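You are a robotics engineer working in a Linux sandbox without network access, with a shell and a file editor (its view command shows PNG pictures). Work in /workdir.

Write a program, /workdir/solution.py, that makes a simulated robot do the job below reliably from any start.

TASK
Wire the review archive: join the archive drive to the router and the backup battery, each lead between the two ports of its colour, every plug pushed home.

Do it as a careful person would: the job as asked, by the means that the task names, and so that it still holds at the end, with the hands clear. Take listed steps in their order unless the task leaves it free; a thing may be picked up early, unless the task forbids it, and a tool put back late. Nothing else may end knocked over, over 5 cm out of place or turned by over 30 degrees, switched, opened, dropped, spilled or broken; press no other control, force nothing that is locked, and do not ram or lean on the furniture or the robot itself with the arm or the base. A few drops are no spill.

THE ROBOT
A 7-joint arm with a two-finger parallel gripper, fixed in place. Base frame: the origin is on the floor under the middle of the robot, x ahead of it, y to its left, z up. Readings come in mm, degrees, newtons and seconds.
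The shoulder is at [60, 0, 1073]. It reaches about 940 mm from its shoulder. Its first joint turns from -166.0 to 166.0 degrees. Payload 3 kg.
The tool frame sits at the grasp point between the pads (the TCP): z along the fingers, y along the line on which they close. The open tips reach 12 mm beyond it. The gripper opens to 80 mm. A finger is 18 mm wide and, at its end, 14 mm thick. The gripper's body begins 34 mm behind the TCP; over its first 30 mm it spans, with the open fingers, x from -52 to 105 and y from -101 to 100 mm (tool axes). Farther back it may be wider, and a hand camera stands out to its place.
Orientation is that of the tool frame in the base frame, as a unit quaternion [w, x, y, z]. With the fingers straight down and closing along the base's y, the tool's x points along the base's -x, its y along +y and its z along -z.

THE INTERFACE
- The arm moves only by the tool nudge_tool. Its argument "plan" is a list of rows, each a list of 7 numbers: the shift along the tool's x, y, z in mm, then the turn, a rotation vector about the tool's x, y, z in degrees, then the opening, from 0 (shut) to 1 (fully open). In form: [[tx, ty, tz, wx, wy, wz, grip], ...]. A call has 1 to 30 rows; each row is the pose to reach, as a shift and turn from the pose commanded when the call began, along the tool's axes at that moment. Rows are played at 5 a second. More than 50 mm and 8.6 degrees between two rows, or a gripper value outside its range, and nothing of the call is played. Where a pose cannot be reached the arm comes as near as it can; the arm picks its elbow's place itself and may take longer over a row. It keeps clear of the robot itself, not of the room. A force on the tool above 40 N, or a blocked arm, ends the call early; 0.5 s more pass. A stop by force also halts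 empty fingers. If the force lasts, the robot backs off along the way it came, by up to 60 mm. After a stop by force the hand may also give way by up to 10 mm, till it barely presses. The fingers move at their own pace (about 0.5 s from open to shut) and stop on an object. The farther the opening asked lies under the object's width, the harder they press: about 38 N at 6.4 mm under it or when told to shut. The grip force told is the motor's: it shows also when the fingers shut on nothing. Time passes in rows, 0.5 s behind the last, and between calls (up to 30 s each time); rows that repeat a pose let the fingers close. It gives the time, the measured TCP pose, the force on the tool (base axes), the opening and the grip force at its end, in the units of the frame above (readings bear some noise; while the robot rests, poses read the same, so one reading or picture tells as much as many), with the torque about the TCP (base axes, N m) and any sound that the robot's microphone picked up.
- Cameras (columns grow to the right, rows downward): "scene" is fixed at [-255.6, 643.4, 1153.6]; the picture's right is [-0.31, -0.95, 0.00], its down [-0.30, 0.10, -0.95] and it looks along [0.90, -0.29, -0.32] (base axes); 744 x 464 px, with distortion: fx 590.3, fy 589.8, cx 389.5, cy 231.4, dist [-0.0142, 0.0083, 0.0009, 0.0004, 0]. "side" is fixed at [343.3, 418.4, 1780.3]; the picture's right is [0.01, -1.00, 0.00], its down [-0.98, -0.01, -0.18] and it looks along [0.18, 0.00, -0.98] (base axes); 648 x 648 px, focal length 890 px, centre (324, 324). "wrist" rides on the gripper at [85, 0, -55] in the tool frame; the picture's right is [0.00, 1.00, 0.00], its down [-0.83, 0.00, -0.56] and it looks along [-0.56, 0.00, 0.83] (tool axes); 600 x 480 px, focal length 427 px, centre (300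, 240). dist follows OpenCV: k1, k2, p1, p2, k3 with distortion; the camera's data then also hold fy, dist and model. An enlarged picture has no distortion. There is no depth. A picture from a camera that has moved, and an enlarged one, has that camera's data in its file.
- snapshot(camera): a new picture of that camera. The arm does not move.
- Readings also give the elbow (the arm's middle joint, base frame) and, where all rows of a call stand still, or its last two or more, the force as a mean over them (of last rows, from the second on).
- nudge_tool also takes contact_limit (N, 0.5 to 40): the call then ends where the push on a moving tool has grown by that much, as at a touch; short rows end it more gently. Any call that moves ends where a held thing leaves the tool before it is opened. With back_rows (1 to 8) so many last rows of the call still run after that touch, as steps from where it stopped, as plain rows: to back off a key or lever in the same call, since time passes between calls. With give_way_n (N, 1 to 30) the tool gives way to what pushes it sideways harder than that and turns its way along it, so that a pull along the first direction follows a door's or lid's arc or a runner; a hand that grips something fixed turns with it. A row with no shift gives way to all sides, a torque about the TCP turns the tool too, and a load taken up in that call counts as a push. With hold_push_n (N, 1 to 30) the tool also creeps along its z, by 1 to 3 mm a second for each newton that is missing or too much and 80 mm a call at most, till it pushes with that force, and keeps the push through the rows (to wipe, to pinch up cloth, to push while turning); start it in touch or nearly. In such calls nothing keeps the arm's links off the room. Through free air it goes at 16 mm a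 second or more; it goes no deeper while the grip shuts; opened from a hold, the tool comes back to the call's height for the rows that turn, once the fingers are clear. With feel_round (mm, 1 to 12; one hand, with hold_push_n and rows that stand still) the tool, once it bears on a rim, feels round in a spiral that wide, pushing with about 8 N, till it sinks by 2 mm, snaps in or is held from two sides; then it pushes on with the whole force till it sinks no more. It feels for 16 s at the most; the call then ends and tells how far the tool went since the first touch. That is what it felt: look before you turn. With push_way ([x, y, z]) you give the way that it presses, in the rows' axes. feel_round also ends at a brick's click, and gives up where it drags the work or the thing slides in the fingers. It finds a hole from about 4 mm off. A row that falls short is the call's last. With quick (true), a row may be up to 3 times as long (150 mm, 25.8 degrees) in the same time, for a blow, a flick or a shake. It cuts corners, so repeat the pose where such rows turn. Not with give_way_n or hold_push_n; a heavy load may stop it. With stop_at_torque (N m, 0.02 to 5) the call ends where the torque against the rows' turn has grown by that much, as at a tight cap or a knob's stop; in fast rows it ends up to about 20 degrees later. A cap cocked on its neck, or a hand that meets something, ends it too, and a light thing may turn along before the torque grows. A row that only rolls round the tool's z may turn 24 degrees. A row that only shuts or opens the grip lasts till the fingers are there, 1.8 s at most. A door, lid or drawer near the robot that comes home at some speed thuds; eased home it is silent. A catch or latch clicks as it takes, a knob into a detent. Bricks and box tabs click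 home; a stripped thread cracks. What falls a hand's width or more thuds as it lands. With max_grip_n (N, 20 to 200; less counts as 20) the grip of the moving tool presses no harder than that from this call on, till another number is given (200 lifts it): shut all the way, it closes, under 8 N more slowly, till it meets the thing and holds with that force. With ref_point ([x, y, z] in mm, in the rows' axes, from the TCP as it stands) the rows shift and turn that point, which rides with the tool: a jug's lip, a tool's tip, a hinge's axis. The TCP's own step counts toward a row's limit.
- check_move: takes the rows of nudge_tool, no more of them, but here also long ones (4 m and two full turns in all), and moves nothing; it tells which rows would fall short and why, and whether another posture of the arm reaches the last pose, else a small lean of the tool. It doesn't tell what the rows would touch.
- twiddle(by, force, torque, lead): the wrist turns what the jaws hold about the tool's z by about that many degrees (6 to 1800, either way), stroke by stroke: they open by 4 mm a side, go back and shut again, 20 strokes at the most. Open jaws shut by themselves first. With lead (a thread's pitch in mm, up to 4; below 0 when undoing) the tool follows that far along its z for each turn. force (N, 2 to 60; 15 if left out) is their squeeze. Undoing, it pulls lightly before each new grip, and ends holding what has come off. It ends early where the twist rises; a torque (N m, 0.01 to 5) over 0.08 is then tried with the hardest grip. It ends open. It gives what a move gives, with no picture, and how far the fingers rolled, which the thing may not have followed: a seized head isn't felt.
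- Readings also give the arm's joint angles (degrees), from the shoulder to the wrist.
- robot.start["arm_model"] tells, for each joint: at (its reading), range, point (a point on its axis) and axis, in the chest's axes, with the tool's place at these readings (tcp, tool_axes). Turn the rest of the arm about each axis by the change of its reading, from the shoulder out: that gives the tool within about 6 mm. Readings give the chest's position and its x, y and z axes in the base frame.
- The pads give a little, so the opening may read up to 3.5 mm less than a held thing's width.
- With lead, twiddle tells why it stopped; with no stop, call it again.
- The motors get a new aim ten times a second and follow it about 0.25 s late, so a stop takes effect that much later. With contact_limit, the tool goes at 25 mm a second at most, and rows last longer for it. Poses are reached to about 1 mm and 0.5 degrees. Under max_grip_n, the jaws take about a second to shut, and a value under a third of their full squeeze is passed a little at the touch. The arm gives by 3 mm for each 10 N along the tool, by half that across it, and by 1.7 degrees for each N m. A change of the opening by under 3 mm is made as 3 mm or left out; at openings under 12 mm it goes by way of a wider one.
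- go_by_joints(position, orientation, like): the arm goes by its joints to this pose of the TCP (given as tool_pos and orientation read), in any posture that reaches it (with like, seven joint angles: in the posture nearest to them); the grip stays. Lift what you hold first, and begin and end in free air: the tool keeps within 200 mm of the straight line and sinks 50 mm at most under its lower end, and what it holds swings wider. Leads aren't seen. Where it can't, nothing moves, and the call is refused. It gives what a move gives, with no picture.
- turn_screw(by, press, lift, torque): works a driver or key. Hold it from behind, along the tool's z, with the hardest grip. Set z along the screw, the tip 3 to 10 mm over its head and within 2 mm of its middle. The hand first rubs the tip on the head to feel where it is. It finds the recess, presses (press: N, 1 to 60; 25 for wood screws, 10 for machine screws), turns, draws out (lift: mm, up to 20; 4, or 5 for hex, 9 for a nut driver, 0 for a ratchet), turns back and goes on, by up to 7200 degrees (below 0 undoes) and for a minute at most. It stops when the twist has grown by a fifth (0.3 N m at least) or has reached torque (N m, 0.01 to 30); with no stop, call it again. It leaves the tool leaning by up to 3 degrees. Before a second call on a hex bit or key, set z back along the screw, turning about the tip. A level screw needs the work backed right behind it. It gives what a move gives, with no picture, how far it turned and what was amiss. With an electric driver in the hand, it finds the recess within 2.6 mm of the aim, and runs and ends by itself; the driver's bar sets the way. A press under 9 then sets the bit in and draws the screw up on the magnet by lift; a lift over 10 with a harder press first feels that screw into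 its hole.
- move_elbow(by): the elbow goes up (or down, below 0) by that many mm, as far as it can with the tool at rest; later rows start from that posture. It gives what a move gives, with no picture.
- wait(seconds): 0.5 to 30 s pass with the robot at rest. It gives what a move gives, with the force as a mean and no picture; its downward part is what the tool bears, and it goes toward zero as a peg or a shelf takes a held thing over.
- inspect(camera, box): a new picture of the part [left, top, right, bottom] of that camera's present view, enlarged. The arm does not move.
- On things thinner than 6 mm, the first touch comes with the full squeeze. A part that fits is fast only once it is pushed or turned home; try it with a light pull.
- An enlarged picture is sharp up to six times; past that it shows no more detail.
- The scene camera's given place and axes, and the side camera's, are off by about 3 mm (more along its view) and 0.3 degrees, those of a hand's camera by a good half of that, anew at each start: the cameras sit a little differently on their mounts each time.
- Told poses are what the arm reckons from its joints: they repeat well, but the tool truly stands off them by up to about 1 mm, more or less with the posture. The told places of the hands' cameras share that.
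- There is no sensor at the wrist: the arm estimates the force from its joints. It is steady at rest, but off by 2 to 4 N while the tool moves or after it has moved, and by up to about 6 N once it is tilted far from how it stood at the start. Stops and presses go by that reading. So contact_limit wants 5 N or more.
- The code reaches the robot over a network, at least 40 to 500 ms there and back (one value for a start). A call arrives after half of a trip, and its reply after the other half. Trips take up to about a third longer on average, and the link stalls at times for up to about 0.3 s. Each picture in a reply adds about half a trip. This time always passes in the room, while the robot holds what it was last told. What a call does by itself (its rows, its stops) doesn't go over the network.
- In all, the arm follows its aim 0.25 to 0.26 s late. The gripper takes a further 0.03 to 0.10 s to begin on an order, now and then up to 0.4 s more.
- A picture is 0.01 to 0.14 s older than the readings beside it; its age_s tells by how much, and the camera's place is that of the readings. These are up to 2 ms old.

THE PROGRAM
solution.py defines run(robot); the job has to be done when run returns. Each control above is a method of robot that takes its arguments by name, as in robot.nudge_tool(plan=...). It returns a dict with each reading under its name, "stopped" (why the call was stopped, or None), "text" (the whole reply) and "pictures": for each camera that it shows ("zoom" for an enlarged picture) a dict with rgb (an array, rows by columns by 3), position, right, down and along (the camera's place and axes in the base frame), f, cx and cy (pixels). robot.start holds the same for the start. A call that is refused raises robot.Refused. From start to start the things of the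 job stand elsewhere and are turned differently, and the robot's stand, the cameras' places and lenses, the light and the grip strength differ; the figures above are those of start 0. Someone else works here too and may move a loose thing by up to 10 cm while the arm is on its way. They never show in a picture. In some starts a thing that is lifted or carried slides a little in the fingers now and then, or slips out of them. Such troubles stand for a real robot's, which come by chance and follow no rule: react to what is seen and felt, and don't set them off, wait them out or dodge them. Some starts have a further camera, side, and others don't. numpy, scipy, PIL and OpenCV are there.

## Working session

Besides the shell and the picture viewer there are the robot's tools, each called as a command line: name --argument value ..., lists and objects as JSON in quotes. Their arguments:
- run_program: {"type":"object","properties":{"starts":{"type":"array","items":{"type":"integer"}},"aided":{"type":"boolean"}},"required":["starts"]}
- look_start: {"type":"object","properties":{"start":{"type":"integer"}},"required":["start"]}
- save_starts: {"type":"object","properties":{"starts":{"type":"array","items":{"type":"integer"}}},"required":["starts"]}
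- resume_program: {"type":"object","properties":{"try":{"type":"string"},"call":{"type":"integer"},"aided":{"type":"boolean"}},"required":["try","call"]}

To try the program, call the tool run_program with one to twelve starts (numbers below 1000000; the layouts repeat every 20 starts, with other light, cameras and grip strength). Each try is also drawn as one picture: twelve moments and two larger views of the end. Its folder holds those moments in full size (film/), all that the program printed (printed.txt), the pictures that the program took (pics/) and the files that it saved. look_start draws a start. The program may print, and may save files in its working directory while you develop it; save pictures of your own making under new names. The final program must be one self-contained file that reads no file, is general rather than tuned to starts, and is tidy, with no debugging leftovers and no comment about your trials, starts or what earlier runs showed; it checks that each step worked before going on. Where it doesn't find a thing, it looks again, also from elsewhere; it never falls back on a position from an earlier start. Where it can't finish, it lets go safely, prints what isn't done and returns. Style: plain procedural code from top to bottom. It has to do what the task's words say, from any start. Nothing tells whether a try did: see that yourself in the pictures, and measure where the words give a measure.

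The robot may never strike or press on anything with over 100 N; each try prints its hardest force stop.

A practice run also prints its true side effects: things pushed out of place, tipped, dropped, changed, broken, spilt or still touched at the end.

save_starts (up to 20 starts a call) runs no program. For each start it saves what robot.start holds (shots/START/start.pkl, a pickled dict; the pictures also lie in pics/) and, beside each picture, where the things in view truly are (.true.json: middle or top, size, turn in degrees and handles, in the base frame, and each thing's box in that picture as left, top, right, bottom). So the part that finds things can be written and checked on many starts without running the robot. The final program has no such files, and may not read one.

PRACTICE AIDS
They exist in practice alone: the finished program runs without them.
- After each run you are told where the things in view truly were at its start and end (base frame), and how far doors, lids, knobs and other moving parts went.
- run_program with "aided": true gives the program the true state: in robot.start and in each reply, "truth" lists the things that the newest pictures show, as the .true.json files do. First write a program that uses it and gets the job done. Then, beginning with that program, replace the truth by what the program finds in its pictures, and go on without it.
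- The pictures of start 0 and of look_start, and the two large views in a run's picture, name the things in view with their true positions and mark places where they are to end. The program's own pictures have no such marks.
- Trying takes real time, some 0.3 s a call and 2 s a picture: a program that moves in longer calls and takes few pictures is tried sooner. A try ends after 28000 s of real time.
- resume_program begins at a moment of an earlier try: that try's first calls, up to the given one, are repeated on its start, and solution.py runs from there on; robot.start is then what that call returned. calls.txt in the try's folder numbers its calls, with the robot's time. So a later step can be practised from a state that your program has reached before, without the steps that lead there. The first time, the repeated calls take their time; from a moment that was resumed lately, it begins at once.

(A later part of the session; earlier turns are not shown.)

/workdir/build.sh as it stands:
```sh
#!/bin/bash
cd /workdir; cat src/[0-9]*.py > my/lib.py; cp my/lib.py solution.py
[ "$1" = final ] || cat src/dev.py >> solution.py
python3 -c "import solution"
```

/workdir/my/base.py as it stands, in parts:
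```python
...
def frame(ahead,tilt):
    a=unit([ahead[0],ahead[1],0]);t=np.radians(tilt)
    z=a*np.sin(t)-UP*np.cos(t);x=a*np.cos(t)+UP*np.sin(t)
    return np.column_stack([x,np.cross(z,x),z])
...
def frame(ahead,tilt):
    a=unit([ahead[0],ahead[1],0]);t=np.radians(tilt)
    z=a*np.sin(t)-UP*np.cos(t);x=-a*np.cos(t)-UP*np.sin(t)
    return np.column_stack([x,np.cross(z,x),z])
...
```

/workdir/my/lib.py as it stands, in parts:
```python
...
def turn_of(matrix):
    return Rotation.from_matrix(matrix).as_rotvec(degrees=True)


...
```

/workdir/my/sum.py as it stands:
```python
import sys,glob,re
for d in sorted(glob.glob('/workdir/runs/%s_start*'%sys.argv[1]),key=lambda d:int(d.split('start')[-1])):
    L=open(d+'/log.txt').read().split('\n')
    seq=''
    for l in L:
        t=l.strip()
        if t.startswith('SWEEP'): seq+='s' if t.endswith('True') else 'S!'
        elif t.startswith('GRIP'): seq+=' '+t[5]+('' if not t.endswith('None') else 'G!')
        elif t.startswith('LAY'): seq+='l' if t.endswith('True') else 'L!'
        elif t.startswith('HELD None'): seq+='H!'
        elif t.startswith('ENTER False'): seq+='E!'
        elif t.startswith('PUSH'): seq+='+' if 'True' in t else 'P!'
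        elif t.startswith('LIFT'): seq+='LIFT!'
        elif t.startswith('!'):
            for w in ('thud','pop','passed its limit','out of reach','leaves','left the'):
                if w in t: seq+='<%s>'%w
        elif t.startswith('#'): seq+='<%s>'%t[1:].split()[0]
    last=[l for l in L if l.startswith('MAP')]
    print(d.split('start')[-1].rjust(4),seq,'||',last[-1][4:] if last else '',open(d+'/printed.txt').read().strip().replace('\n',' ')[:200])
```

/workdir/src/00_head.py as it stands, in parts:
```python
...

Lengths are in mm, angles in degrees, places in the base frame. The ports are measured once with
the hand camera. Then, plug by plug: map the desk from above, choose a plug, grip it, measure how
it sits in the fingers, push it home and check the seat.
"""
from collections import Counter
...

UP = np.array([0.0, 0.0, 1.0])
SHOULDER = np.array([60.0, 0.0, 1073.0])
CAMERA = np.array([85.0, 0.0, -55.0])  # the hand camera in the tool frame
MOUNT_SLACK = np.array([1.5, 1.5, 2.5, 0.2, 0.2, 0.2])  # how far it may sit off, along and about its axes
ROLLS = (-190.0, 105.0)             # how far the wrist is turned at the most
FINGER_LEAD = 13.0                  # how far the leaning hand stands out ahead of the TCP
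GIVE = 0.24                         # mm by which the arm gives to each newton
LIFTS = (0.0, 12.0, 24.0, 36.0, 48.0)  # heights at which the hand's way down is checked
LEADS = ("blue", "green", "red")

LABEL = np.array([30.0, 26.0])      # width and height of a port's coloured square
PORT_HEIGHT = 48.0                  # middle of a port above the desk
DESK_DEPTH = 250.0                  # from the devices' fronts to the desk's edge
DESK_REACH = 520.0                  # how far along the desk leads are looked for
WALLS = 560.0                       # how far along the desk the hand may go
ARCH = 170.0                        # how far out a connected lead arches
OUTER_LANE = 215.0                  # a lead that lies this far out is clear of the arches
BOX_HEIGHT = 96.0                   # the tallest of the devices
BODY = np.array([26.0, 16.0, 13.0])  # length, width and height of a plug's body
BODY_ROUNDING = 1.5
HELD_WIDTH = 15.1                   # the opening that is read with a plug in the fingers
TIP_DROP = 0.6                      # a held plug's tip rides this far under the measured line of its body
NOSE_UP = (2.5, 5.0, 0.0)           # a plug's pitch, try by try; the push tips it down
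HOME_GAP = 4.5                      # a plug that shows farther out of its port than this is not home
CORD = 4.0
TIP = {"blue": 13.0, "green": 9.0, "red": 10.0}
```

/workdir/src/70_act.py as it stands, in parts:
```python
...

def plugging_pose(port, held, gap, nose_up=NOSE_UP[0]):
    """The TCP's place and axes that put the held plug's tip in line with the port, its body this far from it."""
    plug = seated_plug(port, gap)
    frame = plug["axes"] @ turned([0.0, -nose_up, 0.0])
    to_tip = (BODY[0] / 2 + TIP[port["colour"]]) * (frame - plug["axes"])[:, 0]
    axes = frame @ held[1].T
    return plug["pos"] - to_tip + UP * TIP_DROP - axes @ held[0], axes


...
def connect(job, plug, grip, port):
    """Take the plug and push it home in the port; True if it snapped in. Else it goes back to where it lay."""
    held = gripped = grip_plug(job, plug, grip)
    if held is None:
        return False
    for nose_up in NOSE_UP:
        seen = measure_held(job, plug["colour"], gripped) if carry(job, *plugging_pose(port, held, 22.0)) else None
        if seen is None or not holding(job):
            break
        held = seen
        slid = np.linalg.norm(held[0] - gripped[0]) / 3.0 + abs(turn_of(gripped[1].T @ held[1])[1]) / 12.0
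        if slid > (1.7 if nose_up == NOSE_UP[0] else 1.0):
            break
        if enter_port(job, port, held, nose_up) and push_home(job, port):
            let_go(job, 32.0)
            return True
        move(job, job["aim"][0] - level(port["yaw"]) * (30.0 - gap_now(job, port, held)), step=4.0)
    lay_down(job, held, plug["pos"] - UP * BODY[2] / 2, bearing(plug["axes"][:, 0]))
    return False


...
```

run_program --starts '[4000,3011,6001,6002,6004,6005,6007,6008,6009,6010]'

```text
start 4000: the program ran to its end; ended at 732 s after 319 calls; force stops 0; side effects: none; picture: runs/036_start4000/film.png
truly, at the start (base frame, mm): blue lead middle [477.0, 531.0, 743.0]; blue plug middle [382.0, 676.0, 746.0], turned 34.0 degrees; blue plug middle [573.0, 388.0, 746.0], turned -146.0 degrees; green lead middle [688.0, 327.0, 743.0]; green plug middle [564.0, 472.0, 746.0], turned 40.0 degrees; green plug middle [809.0, 180.0, 746.0], turned -140.0 degrees; red lead middle [440.0, 383.0, 743.0]; red plug middle [300.0, 513.0, 746.0], turned 47.0 degrees; red plug middle [577.0, 251.0, 746.0], turned -133.0 degrees
truly, at the end (base frame, mm): blue lead middle [446.0, 510.0, 769.0]; blue plug middle [472.0, 613.0, 788.0], turned -45.0 degrees; blue plug middle [550.0, 536.0, 788.0], turned -45.0 degrees; green lead middle [586.0, 365.0, 764.0]; green plug middle [591.0, 492.0, 787.0], turned -45.0 degrees; green plug middle [711.0, 372.0, 788.0], turned -45.0 degrees; red lead middle [631.0, 320.0, 766.0]; red plug middle [633.0, 449.0, 787.0], turned -45.0 degrees; red plug middle [761.0, 323.0, 788.0], turned -45.0 degrees; medium star middle [327.0, 747.0, 779.0], turned -45.0 degrees; large star middle [284.0, 791.0, 790.0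], turned -45.0 degrees

start 3011: the program ran to its end; ended at 767 s after 353 calls; force stops 0; side effects: none; picture: runs/036_start3011/film.png
truly, at the start (base frame, mm): blue lead middle [320.0, 439.0, 743.0]; blue plug middle [189.0, 551.0, 746.0], turned 48.0 degrees; blue plug middle [458.0, 336.0, 746.0], turned -128.0 degrees; green lead middle [480.0, 312.0, 743.0]; green plug middle [314.0, 406.0, 746.0], turned 59.0 degrees; green plug middle [647.0, 220.0, 746.0], turned -119.0 degrees; red lead middle [201.0, 457.0, 743.0]; red plug middle [117.0, 629.0, 746.0], turned 20.0 degrees; red plug middle [288.0, 287.0, 746.0], turned -154.0 degrees
truly, at the end (base frame, mm): blue lead middle [234.0, 510.0, 772.0]; blue plug middle [260.0, 614.0, 789.0], turned -45.0 degrees; blue plug middle [338.0, 536.0, 788.0], turned -45.0 degrees; green lead middle [375.0, 364.0, 765.0]; green plug middle [380.0, 492.0, 788.0], turned -43.0 degrees; green plug middle [500.0, 372.0, 788.0], turned -45.0 degrees; red lead middle [419.0, 321.0, 768.0]; red plug middle [422.0, 450.0, 788.0], turned -45.0 degrees; red plug middle [549.0, 323.0, 788.0], turned -46.0 degrees; medium star middle [115.0, 747.0, 779.0], turned -45.0 degrees; large star middle [72.0, 791.0, 790.0], turned -45.0 degrees

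start 6001: the program ran to its end; ended at 630 s after 320 calls; force stops 0; side effects: none; picture: runs/036_start6001/film.png
truly, at the start (base frame, mm): blue lead middle [454.0, 488.0, 743.0]; blue plug middle [347.0, 623.0, 746.0], turned 39.0 degrees; blue plug middle [562.0, 353.0, 746.0], turned -141.0 degrees; green lead middle [498.0, 366.0, 743.0]; green plug middle [352.0, 489.0, 746.0], turned 49.0 degrees; green plug middle [641.0, 240.0, 746.0], turned -131.0 degrees; red lead middle [347.0, 388.0, 743.0]; red plug middle [215.0, 526.0, 746.0], turned 43.0 degrees; red plug middle [476.0, 247.0, 746.0], turned -137.0 degrees
truly, at the end (base frame, mm): blue lead middle [411.0, 475.0, 769.0]; blue plug middle [437.0, 579.0, 788.0], turned -45.0 degrees; blue plug middle [515.0, 500.0, 788.0], turned -45.0 degrees; green lead middle [551.0, 330.0, 765.0]; green plug middle [556.0, 457.0, 788.0], turned -45.0 degrees; green plug middle [676.0, 337.0, 788.0], turned -45.0 degrees; red lead middle [596.0, 285.0, 767.0]; red plug middle [599.0, 415.0, 788.0], turned -45.0 degrees; red plug middle [726.0, 287.0, 788.0], turned -45.0 degrees; medium star middle [292.0, 712.0, 779.0], turned -45.0 degrees; large star middle [248.0, 756.0, 790.0], turned -45.0 degrees

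start 6002: the program ran to its end; ended at 740 s after 387 calls; force stops 0; side effects: none; picture: runs/036_start6002/film.png
truly, at the start (base frame, mm): blue lead middle [273.0, 490.0, 743.0]; blue plug middle [134.0, 593.0, 746.0], turned 54.0 degrees; blue plug middle [412.0, 388.0, 747.0], turned -126.0 degrees; green lead middle [411.0, 358.0, 743.0]; green plug middle [300.0, 513.0, 746.0], turned 35.0 degrees; green plug middle [519.0, 201.0, 746.0], turned -145.0 degrees; red lead middle [228.0, 346.0, 743.0]; red plug middle [87.0, 475.0, 746.0], turned 47.0 degrees; red plug middle [366.0, 215.0, 746.0], turned -133.0 degrees
truly, at the end (base frame, mm): blue lead middle [270.0, 475.0, 769.0]; blue plug middle [296.0, 578.0, 788.0], turned -45.0 degrees; blue plug middle [374.0, 501.0, 788.0], turned -45.0 degrees; green lead middle [410.0, 330.0, 764.0]; green plug middle [415.0, 457.0, 788.0], turned -45.0 degrees; green plug middle [535.0, 337.0, 788.0], turned -45.0 degrees; red lead middle [454.0, 285.0, 766.0]; red plug middle [457.0, 414.0, 788.0], turned -45.0 degrees; red plug middle [584.0, 287.0, 788.0], turned -45.0 degrees; medium star middle [151.0, 712.0, 779.0], turned -45.0 degrees; large star middle [107.0, 756.0, 790.0], turned -45.0 degrees

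start 6004: the program ran to its end; ended at 1150 s after 488 calls; force stops 0; side effects: none; picture: runs/036_start6004/film.png
truly, at the start (base frame, mm): blue lead middle [451.0, 460.0, 743.0]; blue plug middle [334.0, 584.0, 746.0], turned 41.0 degrees; blue plug middle [585.0, 354.0, 746.0], turned -127.0 degrees; green lead middle [542.0, 360.0, 744.0]; green plug middle [433.0, 516.0, 746.0], turned 35.0 degrees; green plug middle [650.0, 203.0, 746.0], turned -145.0 degrees; red lead middle [378.0, 360.0, 743.0]; red plug middle [230.0, 481.0, 746.0], turned 50.0 degrees; red plug middle [523.0, 236.0, 746.0], turned -130.0 degrees; medium star middle [327.0, 677.0, 779.0], turned -45.0 degrees; large star middle [284.0, 721.0, 790.0], turned -45.0 degrees
truly, at the end (base frame, mm): blue lead middle [451.0, 439.0, 763.0]; blue plug middle [473.0, 543.0, 788.0], turned -45.0 degrees; blue plug middle [550.0, 465.0, 788.0], turned -45.0 degrees; green lead middle [586.0, 295.0, 764.0]; green plug middle [591.0, 422.0, 788.0], turned -45.0 degrees; green plug middle [711.0, 301.0, 787.0], turned -46.0 degrees; red lead middle [631.0, 250.0, 767.0]; red plug middle [634.0, 380.0, 788.0], turned -45.0 degrees; red plug middle [761.0, 252.0, 788.0], turned -45.0 degrees; medium star middle [327.0, 677.0, 779.0], turned -45.0 degrees

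start 6005: the program ran to its end; ended at 638 s after 315 calls; force stops 0; side effects: none; picture: runs/036_start6005/film.png
truly, at the start (base frame, mm): blue lead middle [470.0, 457.0, 743.0]; blue plug middle [323.0, 547.0, 746.0], turned 59.0 degrees; blue plug middle [618.0, 368.0, 746.0], turned -121.0 degrees; green lead middle [576.0, 291.0, 743.0]; green plug middle [451.0, 435.0, 746.0], turned 41.0 degrees; green plug middle [699.0, 146.0, 746.0], turned -139.0 degrees; red lead middle [403.0, 425.0, 743.0]; red plug middle [261.0, 553.0, 746.0], turned 47.0 degrees; red plug middle [542.0, 295.0, 746.0], turned -133.0 degrees
truly, at the end (base frame, mm): blue lead middle [482.0, 475.0, 768.0]; blue plug middle [508.0, 578.0, 787.0], turned -45.0 degrees; blue plug middle [586.0, 501.0, 788.0], turned -45.0 degrees; green lead middle [622.0, 330.0, 764.0]; green plug middle [627.0, 457.0, 787.0], turned -45.0 degrees; green plug middle [747.0, 337.0, 788.0], turned -45.0 degrees; red lead middle [667.0, 285.0, 767.0]; red plug middle [669.0, 415.0, 788.0], turned -45.0 degrees; red plug middle [797.0, 287.0, 788.0], turned -45.0 degrees; medium star middle [363.0, 712.0, 779.0], turned -45.0 degrees; large star middle [319.0, 756.0, 790.0], turned -45.0 degrees

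start 6007: the program ran to its end; ended at 712 s after 335 calls; force stops 0; side effects: none; picture: runs/036_start6007/film.png
truly, at the start (base frame, mm): blue lead middle [451.0, 328.0, 743.0]; blue plug middle [331.0, 452.0, 746.0], turned 44.0 degrees; blue plug middle [572.0, 205.0, 746.0], turned -136.0 degrees; green lead middle [562.0, 165.0, 743.0]; green plug middle [414.0, 285.0, 746.0], turned 51.0 degrees; green plug middle [709.0, 44.0, 746.0], turned -129.0 degrees; red lead middle [403.0, 210.0, 743.0]; red plug middle [289.0, 362.0, 746.0], turned 36.0 degrees; red plug middle [515.0, 55.0, 746.0], turned -144.0 degrees; medium star middle [257.0, 606.0, 779.0], turned -45.0 degrees; large star middle [213.0, 650.0, 790.0], turned -45.0 degrees
truly, at the end (base frame, mm): blue lead middle [376.0, 369.0, 768.0]; blue plug middle [402.0, 472.0, 787.0], turned -45.0 degrees; blue plug middle [480.0, 395.0, 788.0], turned -45.0 degrees; green lead middle [516.0, 223.0, 764.0]; green plug middle [520.0, 350.0, 787.0], turned -44.0 degrees; green plug middle [641.0, 231.0, 788.0], turned -45.0 degrees; red lead middle [560.0, 179.0, 766.0]; red plug middle [563.0, 308.0, 787.0], turned -45.0 degrees; red plug middle [690.0, 181.0, 788.0], turned -45.0 degrees; medium star middle [257.0, 606.0, 779.0], turned -45.0 degrees; large star middle [213.0, 650.0, 790.0], turned -45.0 degrees

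start 6008: the program ran to its end; ended at 652 s after 322 calls; force stops 0; side effects: none; picture: runs/036_start6008/film.png
truly, at the start (base frame, mm): blue lead middle [334.0, 440.0, 743.0]; blue plug middle [221.0, 570.0, 746.0], turned 41.0 degrees; blue plug middle [448.0, 311.0, 746.0], turned -139.0 degrees; green lead middle [461.0, 255.0, 743.0]; green plug middle [312.0, 373.0, 746.0], turned 51.0 degrees; green plug middle [609.0, 135.0, 746.0], turned -129.0 degrees; red lead middle [406.0, 224.0, 743.0]; red plug middle [250.0, 334.0, 746.0], turned 54.0 degrees; red plug middle [560.0, 111.0, 746.0], turned -126.0 degrees
truly, at the end (base frame, mm): blue lead middle [305.0, 440.0, 769.0]; blue plug middle [331.0, 543.0, 788.0], turned -45.0 degrees; blue plug middle [408.0, 465.0, 788.0], turned -45.0 degrees; green lead middle [445.0, 295.0, 765.0]; green plug middle [450.0, 422.0, 788.0], turned -45.0 degrees; green plug middle [570.0, 302.0, 788.0], turned -45.0 degrees; red lead middle [489.0, 250.0, 767.0]; red plug middle [492.0, 379.0, 788.0], turned -45.0 degrees; red plug middle [619.0, 252.0, 788.0], turned -45.0 degrees; medium star middle [186.0, 677.0, 779.0], turned -45.0 degrees; large star middle [142.0, 721.0, 790.0], turned -45.0 degrees

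start 6009: the program ran to its end; ended at 628 s after 317 calls; force stops 0; side effects: none; picture: runs/036_start6009/film.png
truly, at the start (base frame, mm): blue lead middle [553.0, 418.0, 743.0]; blue plug middle [430.0, 537.0, 746.0], turned 46.0 degrees; blue plug middle [682.0, 303.0, 746.0], turned -132.0 degrees; green lead middle [548.0, 325.0, 743.0]; green plug middle [384.0, 422.0, 746.0], turned 59.0 degrees; green plug middle [711.0, 226.0, 746.0], turned -121.0 degrees; red lead middle [456.0, 498.0, 744.0]; red plug middle [288.0, 587.0, 746.0], turned 57.0 degrees; red plug middle [628.0, 416.0, 746.0], turned -115.0 degrees
truly, at the end (base frame, mm): blue lead middle [447.0, 510.0, 769.0]; blue plug middle [472.0, 614.0, 787.0], turned -45.0 degrees; blue plug middle [550.0, 536.0, 788.0], turned -45.0 degrees; green lead middle [586.0, 365.0, 764.0]; green plug middle [591.0, 492.0, 787.0], turned -45.0 degrees; green plug middle [712.0, 372.0, 788.0], turned -45.0 degrees; red lead middle [630.0, 321.0, 767.0]; red plug middle [634.0, 450.0, 788.0], turned -45.0 degrees; red plug middle [760.0, 322.0, 788.0], turned -46.0 degrees; medium star middle [328.0, 747.0, 779.0], turned -45.0 degrees; large star middle [284.0, 791.0, 790.0], turned -45.0 degrees

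start 6010: the program ran to its end; ended at 793 s after 393 calls; force stops 0; side effects: none; picture: runs/036_start6010/film.png
truly, at the start (base frame, mm): blue lead middle [487.0, 386.0, 743.0]; blue plug middle [370.0, 513.0, 746.0], turned 43.0 degrees; blue plug middle [605.0, 260.0, 746.0], turned -137.0 degrees; green lead middle [567.0, 350.0, 743.0]; green plug middle [411.0, 459.0, 747.0], turned 55.0 degrees; green plug middle [721.0, 238.0, 746.0], turned -125.0 degrees; red lead middle [571.0, 216.0, 743.0]; red plug middle [430.0, 345.0, 746.0], turned 47.0 degrees; red plug middle [708.0, 84.0, 746.0], turned -133.0 degrees
truly, at the end (base frame, mm): blue lead middle [447.0, 439.0, 770.0]; blue plug middle [473.0, 543.0, 788.0], turned -44.0 degrees; blue plug middle [551.0, 465.0, 788.0], turned -45.0 degrees; green lead middle [586.0, 294.0, 764.0]; green plug middle [592.0, 421.0, 788.0], turned -45.0 degrees; green plug middle [711.0, 300.0, 787.0], turned -45.0 degrees; red lead middle [631.0, 250.0, 766.0]; red plug middle [634.0, 379.0, 788.0], turned -45.0 degrees; red plug middle [761.0, 251.0, 787.0], turned -45.0 degrees; medium star middle [328.0, 677.0, 779.0], turned -45.0 degrees; large star middle [284.0, 720.0, 790.0], turned -45.0 degrees
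```

```bash
cd /workdir; python3 my/sum.py 036 | cut -c1-200; grep -v '^     fit' runs/036_start6004/log.txt | grep -v -e snap -e HELD -e ENTER | cut -c1-140 | sed -n '4,60p'; python3 my/draw.py runs/036_start6004/map0[3-9].pkl runs/036_start6004/map1[0-4].pkl
```

```text
3011 s rls bl b+ b+ g+s g+ r+ r+ || 13 t=766  | in: b-1.1 b0.0 g0.4 r-0.4 g-2.3 r-3.4 
4000  rls bls b+ b+ g+ g+ r+ r+ || 12 t=731  | in: b2.8 b1.1 g0.8 r1.8 g0.6 r0.2 
6001  gls bl b+ b+ g+ g+ r+ r+ || 11 t=630  | in: b1.9 b1.2 g0.4 r0.8 g-0.9 r1.1 
6002  gls bl gl bl gl b+ b+ g+ g+ r+ r+ || 14 t=740  | in: b0.6 b0.1 g0.3 r1.6 g0.9 r2.9 
6004  rl gls bl gl bl gl bl g+ g+ bl bl b+ r+ b+ r+ || 18 t=1149  | in: b-3.5 b1.1 g0.0 r0.4 g1.1 r1.9 
6005  rl gl bl b+ b+ g+ g+ r+ r+ || 11 t=638  | in: b-3.2 b0.9 g0.7 r0.9 g0.5 r0.0 
6007  rl gls bl b+ b+ g+ g+ r+ r+ || 12 t=712  | in: b-3.0 b0.9 g1.8 r1.0 g0.2 r0.9 
6008  rl gls bl b+ b+ g+ g+ r+ r+ || 12 t=651  | in: b-3.3 b2.1 g0.7 r1.5 g-2.5 r0.4 
6009 s rl rl bl b+ b+ g+ g+ r+ r+ || 12 t=627  | in: b1.1 b0.7 g0.4 r0.2 g0.5 r2.5 
6010  rl rls gls bl gl b+ b+ g+ g+ r+ r+ || 15 t=793  | in: b-1.9 b1.2 g1.3 r1.0 g2.9 r1.7 
     ! (199,190,15) t=75 F [-1.8, -0.2, -0.9] op 3.1 stopped in row 9: the force on the tool changed by as much a []
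mount [-0.73  1.41  0.29 -0.04 -0.14  0.  ] desk 740.5 yaw 45.0 z [788.3, 788.3, 788.4, 788.5, 788.5, 788.5] y [-0.5, 0.1, 0.1, 0.2, 0.2, -0
MAP 2 t=96 b(0,66,6)-81 b(-333,80,6)86 g(154,126,6)-101 g(-218,59,6)78 r(-335,226,6)94 r(41,193,6)-85 | in: 
  GRIP r(41,193,6)-85 [15.0, 2.2, 6.0, 34.0] op 14.8 [-3.3  0.  10.8] pitch 15.0
  LAY (52,214,0) -88 True
MAP 3 t=150 b(0,66,6)-81 b(-334,80,6)86 g(155,126,6)-97 g(-218,59,6)78 r(51,216,6)-89 r(-326,224,6)90 | in: 
  GRIP g(155,126,6)-97 [15.0, 2.2, 6.0, 34.0] op 14.8 [-3.3 -0.  10.8] pitch 15.0
  LAY (369,154,0) -99 True
MAP 4 t=212 b(-285,85,6)82 b(53,79,6)-73 g(376,153,6)-89 g(12,78,6)70 r(51,215,6)-89 r(-326,223,6)90 | in: 
  SWEEP (-250,72,15) tilt 21 to (-250,129,15) True
MAP 5 t=251 b(-281,140,6)94 b(52,79,6)-77 g(376,153,6)-89 g(11,78,6)70 r(-327,223,6)90 r(51,215,6)-85 | in: 
  GRIP b(-281,140,6)94 [15.0, 2.2, 6.0, 34.0] op 14.8 [-3.3 -0.  10.8] pitch 15.0
  LAY (-449,159,0) 99 True
MAP 6 t=312 b(-460,160,6)82 b(-129,116,6)-77 g(203,148,6)-89 g(-172,113,6)66 r(-327,224,6)90 r(51,215,6)-89 | in: 
  GRIP g(203,148,6)-89 [15.0, 2.2, 6.0, 34.0] op 14.8 [-3.3  0.  10.8] pitch 15.0
  LAY (369,154,0) -94 True
MAP 7 t=372 b(-293,164,6)90 b(40,121,6)-61 g(375,154,6)-85 g(3,125,6)74 r(-327,224,6)90 r(51,215,6)-85 | in: 
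  GRIP b(-293,164,6)90 [15.0, 2.2, 6.0, 34.0] op 15.2 [-3.3 -0.  10.8] pitch 15.0
  LAY (-449,159,0) 94 True
MAP 8 t=432 b(-460,161,6)78 b(-127,134,6)-77 g(205,163,6)-85 g(-169,130,6)62 r(52,215,6)-89 r(-326,224,6)90 | in: 
  GRIP g(205,163,6)-85 [15.0, 2.2, 6.0, 34.0] op 14.8 [-3.3  0.  10.8] pitch 15.0
  LAY (369,154,0) -92 True
MAP 9 t=492 b(-293,172,6)86 b(39,130,6)-61 g(376,154,6)-81 g(3,134,6)74 r(-327,224,6)90 r(51,215,6)-89 | in: 
  GRIP b(-293,172,6)86 [15.0, 2.2, 6.0, 34.0] op 14.8 [-3.3  0.  10.8] pitch 15.0
  LAY (-449,159,0) 93 True
MAP 10 t=551 b(-460,161,6)78 b(-127,138,6)-77 g(204,166,6)-85 g(-170,134,6)62 r(51,215,6)-85 r(-326,224,6)90 | in: 
  GRIP g(204,166,6)-85 [15.0, 2.2, 6.0, 34.0] op 14.8 [-3.3  0.  10.8] pitch 15.0
  PUSH True (130,20,58) F 6 t=605
MAP 11 t=625 b(-453,162,6)82 b(-119,136,6)-69 g(-160,139,6)70 r(51,215,6)-89 r(-326,223,6)90 | in: g1.3
  GRIP g(-160,139,6)70 [15.0, 5.0, 6.0, 32.0] op 16.0 [-2.6 -0.  13.6] pitch 15.0
  PUSH True (-39,20,57) F 3 t=688
MAP 12 t=708 b(-433,162,6)90 b(-100,145,6)-101 r(-326,223,6)90 r(51,215,6)-85 | in: g-0.0 g0.7
  GRIP b(-100,145,6)-101 [15.0, 2.2, 6.0, 34.0] op 15.2 [-3.3 -0.  10.8] pitch 15.0
  LAY (-100,145,0) -101 True
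MAP 13 t=775 b(-431,194,6)94 b(-102,146,6)-101 r(-327,224,6)90 r(51,215,6)-85 | in: g0.5 g0.9
  GRIP b(-102,146,6)-101 [15.0, 2.2, 6.0, 34.0] op 15.2 [-3.3  0.  10.8] pitch 15.0
  LAY (-102,146,0) -101 True
MAP 14 t=842 b(-424,230,6)106 b(-102,144,6)-97 r(51,215,6)-85 r(-326,223,6)90 | in: g-3.5 g0.6
  GRIP b(-102,144,6)-97 [15.0, 2.2, 6.0, 34.0] op 15.2 [-3.3 -0.  10.8] pitch 15.0
  PUSH True (-99,22,55) F 5 t=896
MAP 15 t=917 b(-317,206,6)94 r(51,215,6)-85 r(-326,224,6)90 | in: b0.9 g-0.1 g0.6
  GRIP r(51,215,6)-85 [15.0, 2.2, 6.0, 34.0] op 15.2 [-3.3  0.  10.8] pitch 15.0
  PUSH True (200,19,57) F 5 t=977
MAP 16 t=997 b(-317,206,6)94 r(-74,213,6)94 | in: b1.1 g0.2 g1.3 r1.3
  GRIP b(-317,206,6)94 [15.0, 2.2, 6.0, 34.0] op 14.8 [-3.3 -0.  10.8] pitch 15.0
  PUSH True (-209,19,57) F 4 t=1052
MAP 17 t=1072 r(-75,213,6)94 | in: b2.1 b1.0 g0.4 g0.7 r2.1
  GRIP r(-75,213,6)94 [15.0, 2.2, 6.0, 34.0] op 15.2 [-3.3  0.  10.8] pitch 15.0
  PUSH True (20,16,58) F 4 t=1129
MAP 18 t=1149  | in: b-3.5 b1.1 g0.0 r0.4 g1.1 r1.9
```

View /workdir/my/maps.png

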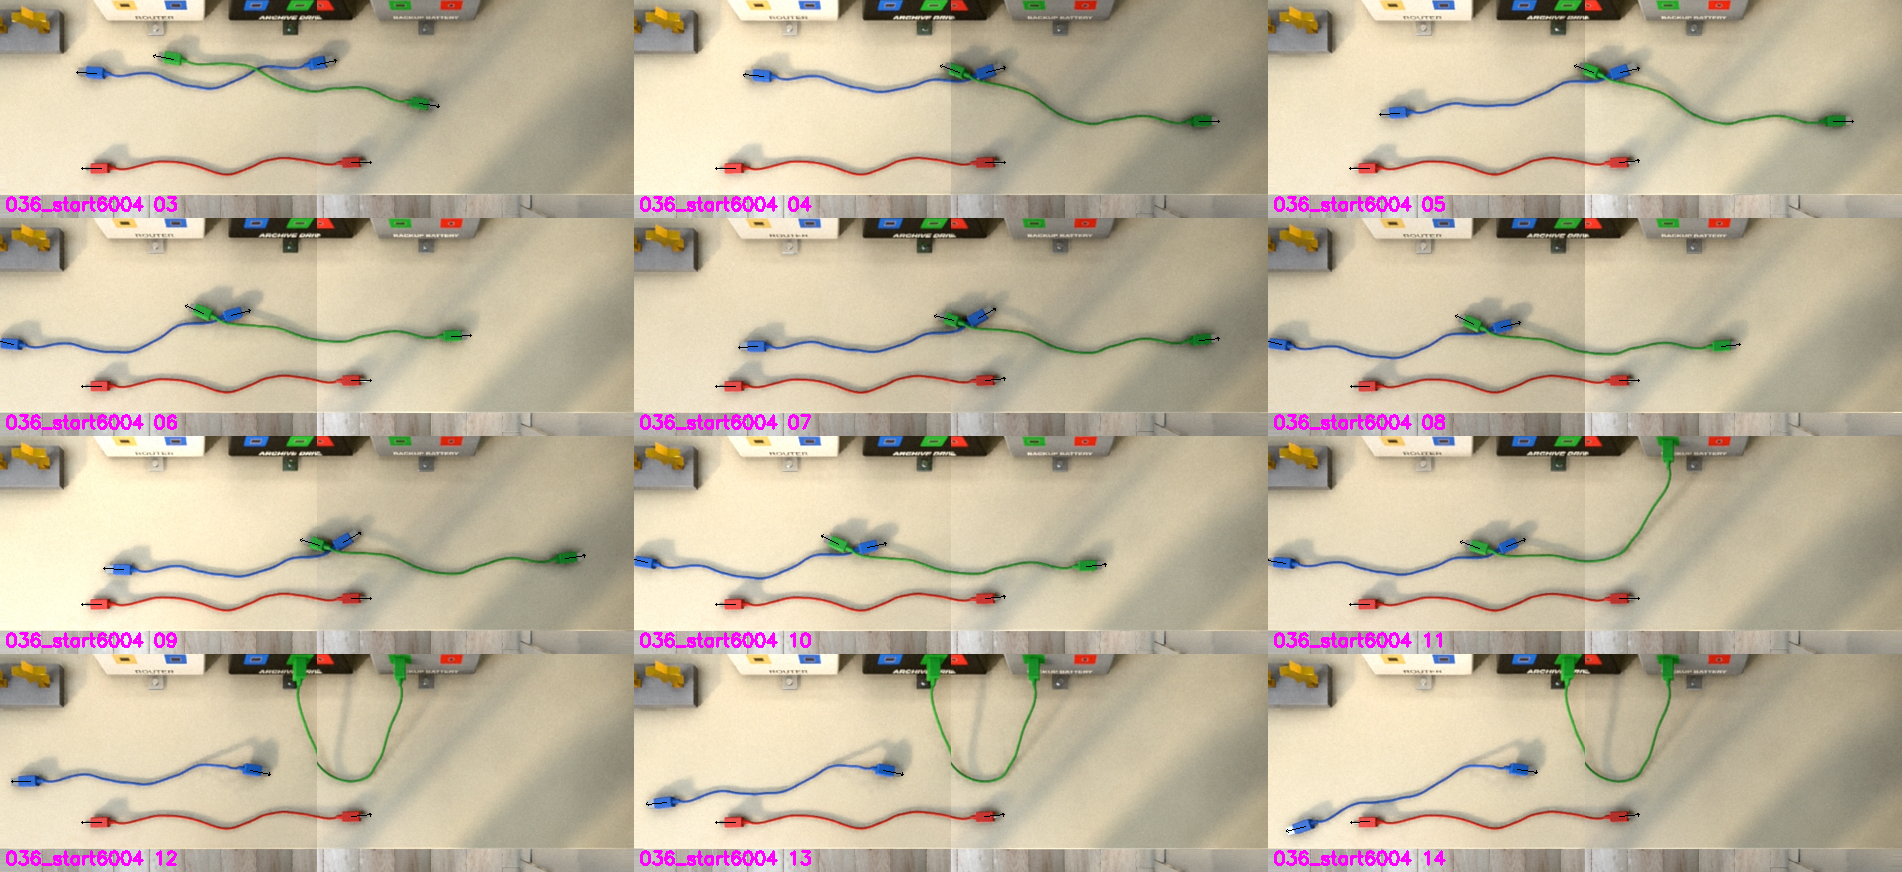

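```bash
cd /workdir && sed -n '/^MAP 12/,/^MAP 16/p' runs/036_start6004/log.txt | cut -c1-170; sed -n '/^MAP 12/,/^MAP 14/p' runs/033_start41524/log.txt | cut -c1-170; grep -h HELD runs/03[2-6]_*/log.txt | grep -v None | tr -d '[]' | awk '{print int($6+0.5)}' | sort -n | uniq -c | awk '{printf "%s:%s ",$2,$1}'
```

```text
MAP 12 t=708 b(-433,162,6)90 b(-100,145,6)-101 r(-326,223,6)90 r(51,215,6)-85 | in: g-0.0 g0.7
     fit 2 [ 2.1 -0.1  1.3] [3.2 7.8 4.9] 0.85
  GRIP b(-100,145,6)-101 [15.0, 2.2, 6.0, 34.0] op 15.2 [-3.3 -0.  10.8] pitch 15.0
     fit 1 [0.  0.6 1. ] [ 0.3 16.  -0.2] 0.79
  HELD [-3.6  0.6  9.9] pitch 31.0 op 15.2
  LAY (-100,145,0) -101 True
MAP 13 t=775 b(-431,194,6)94 b(-102,146,6)-101 r(-327,224,6)90 r(51,215,6)-85 | in: g0.5 g0.9
     fit 2 [ 1.3 -0.1  2. ] [ 2.6 10.7  4.2] 0.88
  GRIP b(-102,146,6)-101 [15.0, 2.2, 6.0, 34.0] op 15.2 [-3.3  0.  10.8] pitch 15.0
     fit 1 [-0.   0.4  0.7] [ 0.4 18.1 -0.1] 0.85
  HELD [-3.5  0.4 10.2] pitch 33.1 op 15.2
  LAY (-102,146,0) -101 True
MAP 14 t=842 b(-424,230,6)106 b(-102,144,6)-97 r(51,215,6)-85 r(-326,223,6)90 | in: g-3.5 g0.6
     fit 2 [ 0.4 -0.7  3. ] [ 0.  12.4  0.6] 0.88
  GRIP b(-102,144,6)-97 [15.0, 2.2, 6.0, 34.0] op 15.2 [-3.3 -0.  10.8] pitch 15.0
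     fit 1 [0.  0.6 0.7] [-0.1 12.  -0.6] 0.86
  HELD [-3.5  0.6 10.2] pitch 27.0 op 15.2
  ENTER True gap 5.2 off [0.1 0.2]
     ! (-99,22,55) t=895 F [-13.4, -12.5, -0.5] op 15.2 None ['heard: snap']
  PUSH True (-99,22,55) F 5 t=896
MAP 15 t=917 b(-317,206,6)94 r(51,215,6)-85 r(-326,224,6)90 | in: b0.9 g-0.1 g0.6
     fit 2 [ 1.3 -0.4 -0.9] [-0.8 -0.6 -3.8] 0.88
  GRIP r(51,215,6)-85 [15.0, 2.2, 6.0, 34.0] op 15.2 [-3.3  0.  10.8] pitch 15.0
     fit 1 [ 0.   0.6 -0.7] [-0.1 -0.7 -0.7] 0.91
  HELD [-3.1  0.6 11.5] pitch 14.3 op 14.8
  ENTER True gap 5.8 off [-0.1 -0.8]
     ! (200,19,58) t=975 F [-13.4, -10.3, -1.7] op 14.8 None ['heard: snap']
  PUSH True (200,19,57) F 5 t=977
MAP 16 t=997 b(-317,206,6)94 r(-74,213,6)94 | in: b1.1 g0.2 g1.3 r1.3
MAP 12 t=654 b(-412,161,7)86 b(-79,132,7)-69 r(-286,222,7)90 r(91,214,7)-85 | in: g0.2 g1.6
     fit 2 [ 2.5 -0.4 -0.6] [-0.8 -2.  -0.9] 0.87
  GRIP b(-79,132,7)-69 [15.0, 2.2, 6.0, 34.0] op 15.0 [-3.3  0.  10.8] pitch 15.0
     fit 1 [0.  0.3 0.1] [-0.6  0.4 -1.6] 0.91
  HELD [-3.3  0.3 10.8] pitch 15.4 op 15.0
  ENTER True gap 4.4 off [-0.2 -0. ]
     ! (-59,20,57) t=703 F [-11.7, -14.3, 1.2] op 15.0 None ['heard: snap']
  PUSH True (-59,20,57) F 4 t=704
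MAP 13 t=723 b(-303,169,7)86 r(91,214,7)-89 r(-286,222,7)90 | in: b0.7 g0.7 g1.8
     fit 2 [ 1.6  0.1 -0.3] [-0.5 -1.8  1.1] 0.87
  GRIP b(-303,169,7)86 [15.0, 2.2, 6.0, 34.0] op 15.0 [-3.3  0.  10.8] pitch 15.0
     fit 1 [ 0.   0.2 -0.6] [-0.1  0.5 -0.5] 0.88
  HELD [-3.2  0.2 11.4] pitch 15.5 op 15.0
  ENTER True gap 4.5 off [-0.6 -1.4]
     ! (-169,19,57) t=774 F [-8.6, -9.6, 0.6] op 15.0 None ['heard: snap']
  PUSH True (-169,19,57) F 4 t=775
MAP 14 t=794 r(-287,222,7)90 r(91,214,7)-85 | in: b-1.7 b0.6 g0.8 g1.7
8:2 9:4 10:14 11:2 12:12 13:43 14:122 15:67 16:6 19:2 22:5 23:1 27:1 31:1 33:1 
```

```bash
cd /workdir && python3 - <<'EOF'
def sub(f,a,b):
    s=open(f).read(); assert s.count(a)==1,(f,a,s.count(a)); open(f,'w').write(s.replace(a,b))
sub('src/70_act.py','''        slid = np.linalg.norm(held[0] - gripped[0]) / 3.0 + abs(turn_of(gripped[1].T @ held[1])[1]) / 12.0
        if slid > (1.7 if nose_up == NOSE_UP[0] else 1.0):
            break
''','''        if slippage(gripped, held) > (1.7 if nose_up == NOSE_UP[0] else 1.0):
            break
''')
sub('src/70_act.py','''def plugging_pose(''','''def slippage(gripped, held):
    """How far a plug has moved in the fingers; about 1 is much. A dipped nose is the easier to make up for."""
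    dip = turn_of(gripped[1].T @ held[1])[1]
    return np.linalg.norm(held[0] - gripped[0]) / 3.0 + max(dip / 18.0, -dip / 12.0)


def plugging_pose(''')
s=open('src/00_head.py').read()
a=s.index('UP = '); 
s=s[:a]+'''UP = np.array([0.0, 0.0, 1.0])
SHOULDER = np.array([60.0, 0.0, 1073.0])
CAMERA = np.array([85.0, 0.0, -55.0])   # the hand camera in the tool frame
MOUNT_SLACK = np.array([1.5, 1.5, 2.5, 0.2, 0.2, 0.2])  # how far it may sit off, along and about its axes
ROLLS = (-190.0, 105.0)                 # how far the wrist is turned at the most
FINGER_LEAD = 13.0                      # how far the leaning hand stands out ahead of the TCP
GIVE = 0.24                             # mm by which the arm gives to each newton
LIFTS = (0.0, 12.0, 24.0, 36.0, 48.0)   # heights at which the hand's way down is checked

LABEL = np.array([30.0, 26.0])          # width and height of a port's coloured square
PORT_HEIGHT = 48.0                      # middle of a port above the desk
BOX_HEIGHT = 96.0                       # the tallest of the devices
DESK_DEPTH = 250.0                      # from the devices' fronts to the desk's edge
DESK_REACH = 520.0                      # how far along the desk leads are looked for
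WALLS = 560.0                           # how far along the desk the hand may go

LEADS = ("blue", "green", "red")
CORD = 4.0                              # thickness of a lead's cord
ARCH = 170.0                            # how far out a connected lead arches
OUTER_LANE = 215.0                      # a lead that lies this far out is clear of the arches
BODY = np.array([26.0, 16.0, 13.0])     # length, width and height of a plug's body
BODY_ROUNDING = 1.5                     # radius of its edges
TIP = {"blue": 13.0, "green": 9.0, "red": 10.0}  # length of the part that goes into the port
HELD_WIDTH = 15.1                       # the opening that is read with a plug in the fingers
TIP_DROP = 0.6                          # a held plug's tip rides this far under the line of its body
NOSE_UP = (2.5, 5.0, 0.0)               # a plug's pitch at each attempt; the push tips it down
HOME_GAP = 4.5                          # a plug that shows farther out of its port than this is not home
'''
s=s.replace('''Lengths are in mm, angles in degrees, places in the base frame. The ports are measured once with
the hand camera. Then, plug by plug: map the desk from above, choose a plug, grip it, measure how
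it sits in the fingers, push it home and check the seat.
''','''The ports are measured once with the hand camera, and the desk's height by touch. Then the desk is
mapped from above before every step. A step parts the leads, draws a plug away from the devices, or
grips a plug, measures how it sits in the fingers and pushes it into its port until it snaps home.

Lengths are in mm, angles in degrees, places in the base frame. The dict job holds all that is known.
''')
open('src/00_head.py','w').write(s)
EOF
./build.sh; rm -rf runs/035_*/pics runs/036_*/pics
```

```text
(no output)
```

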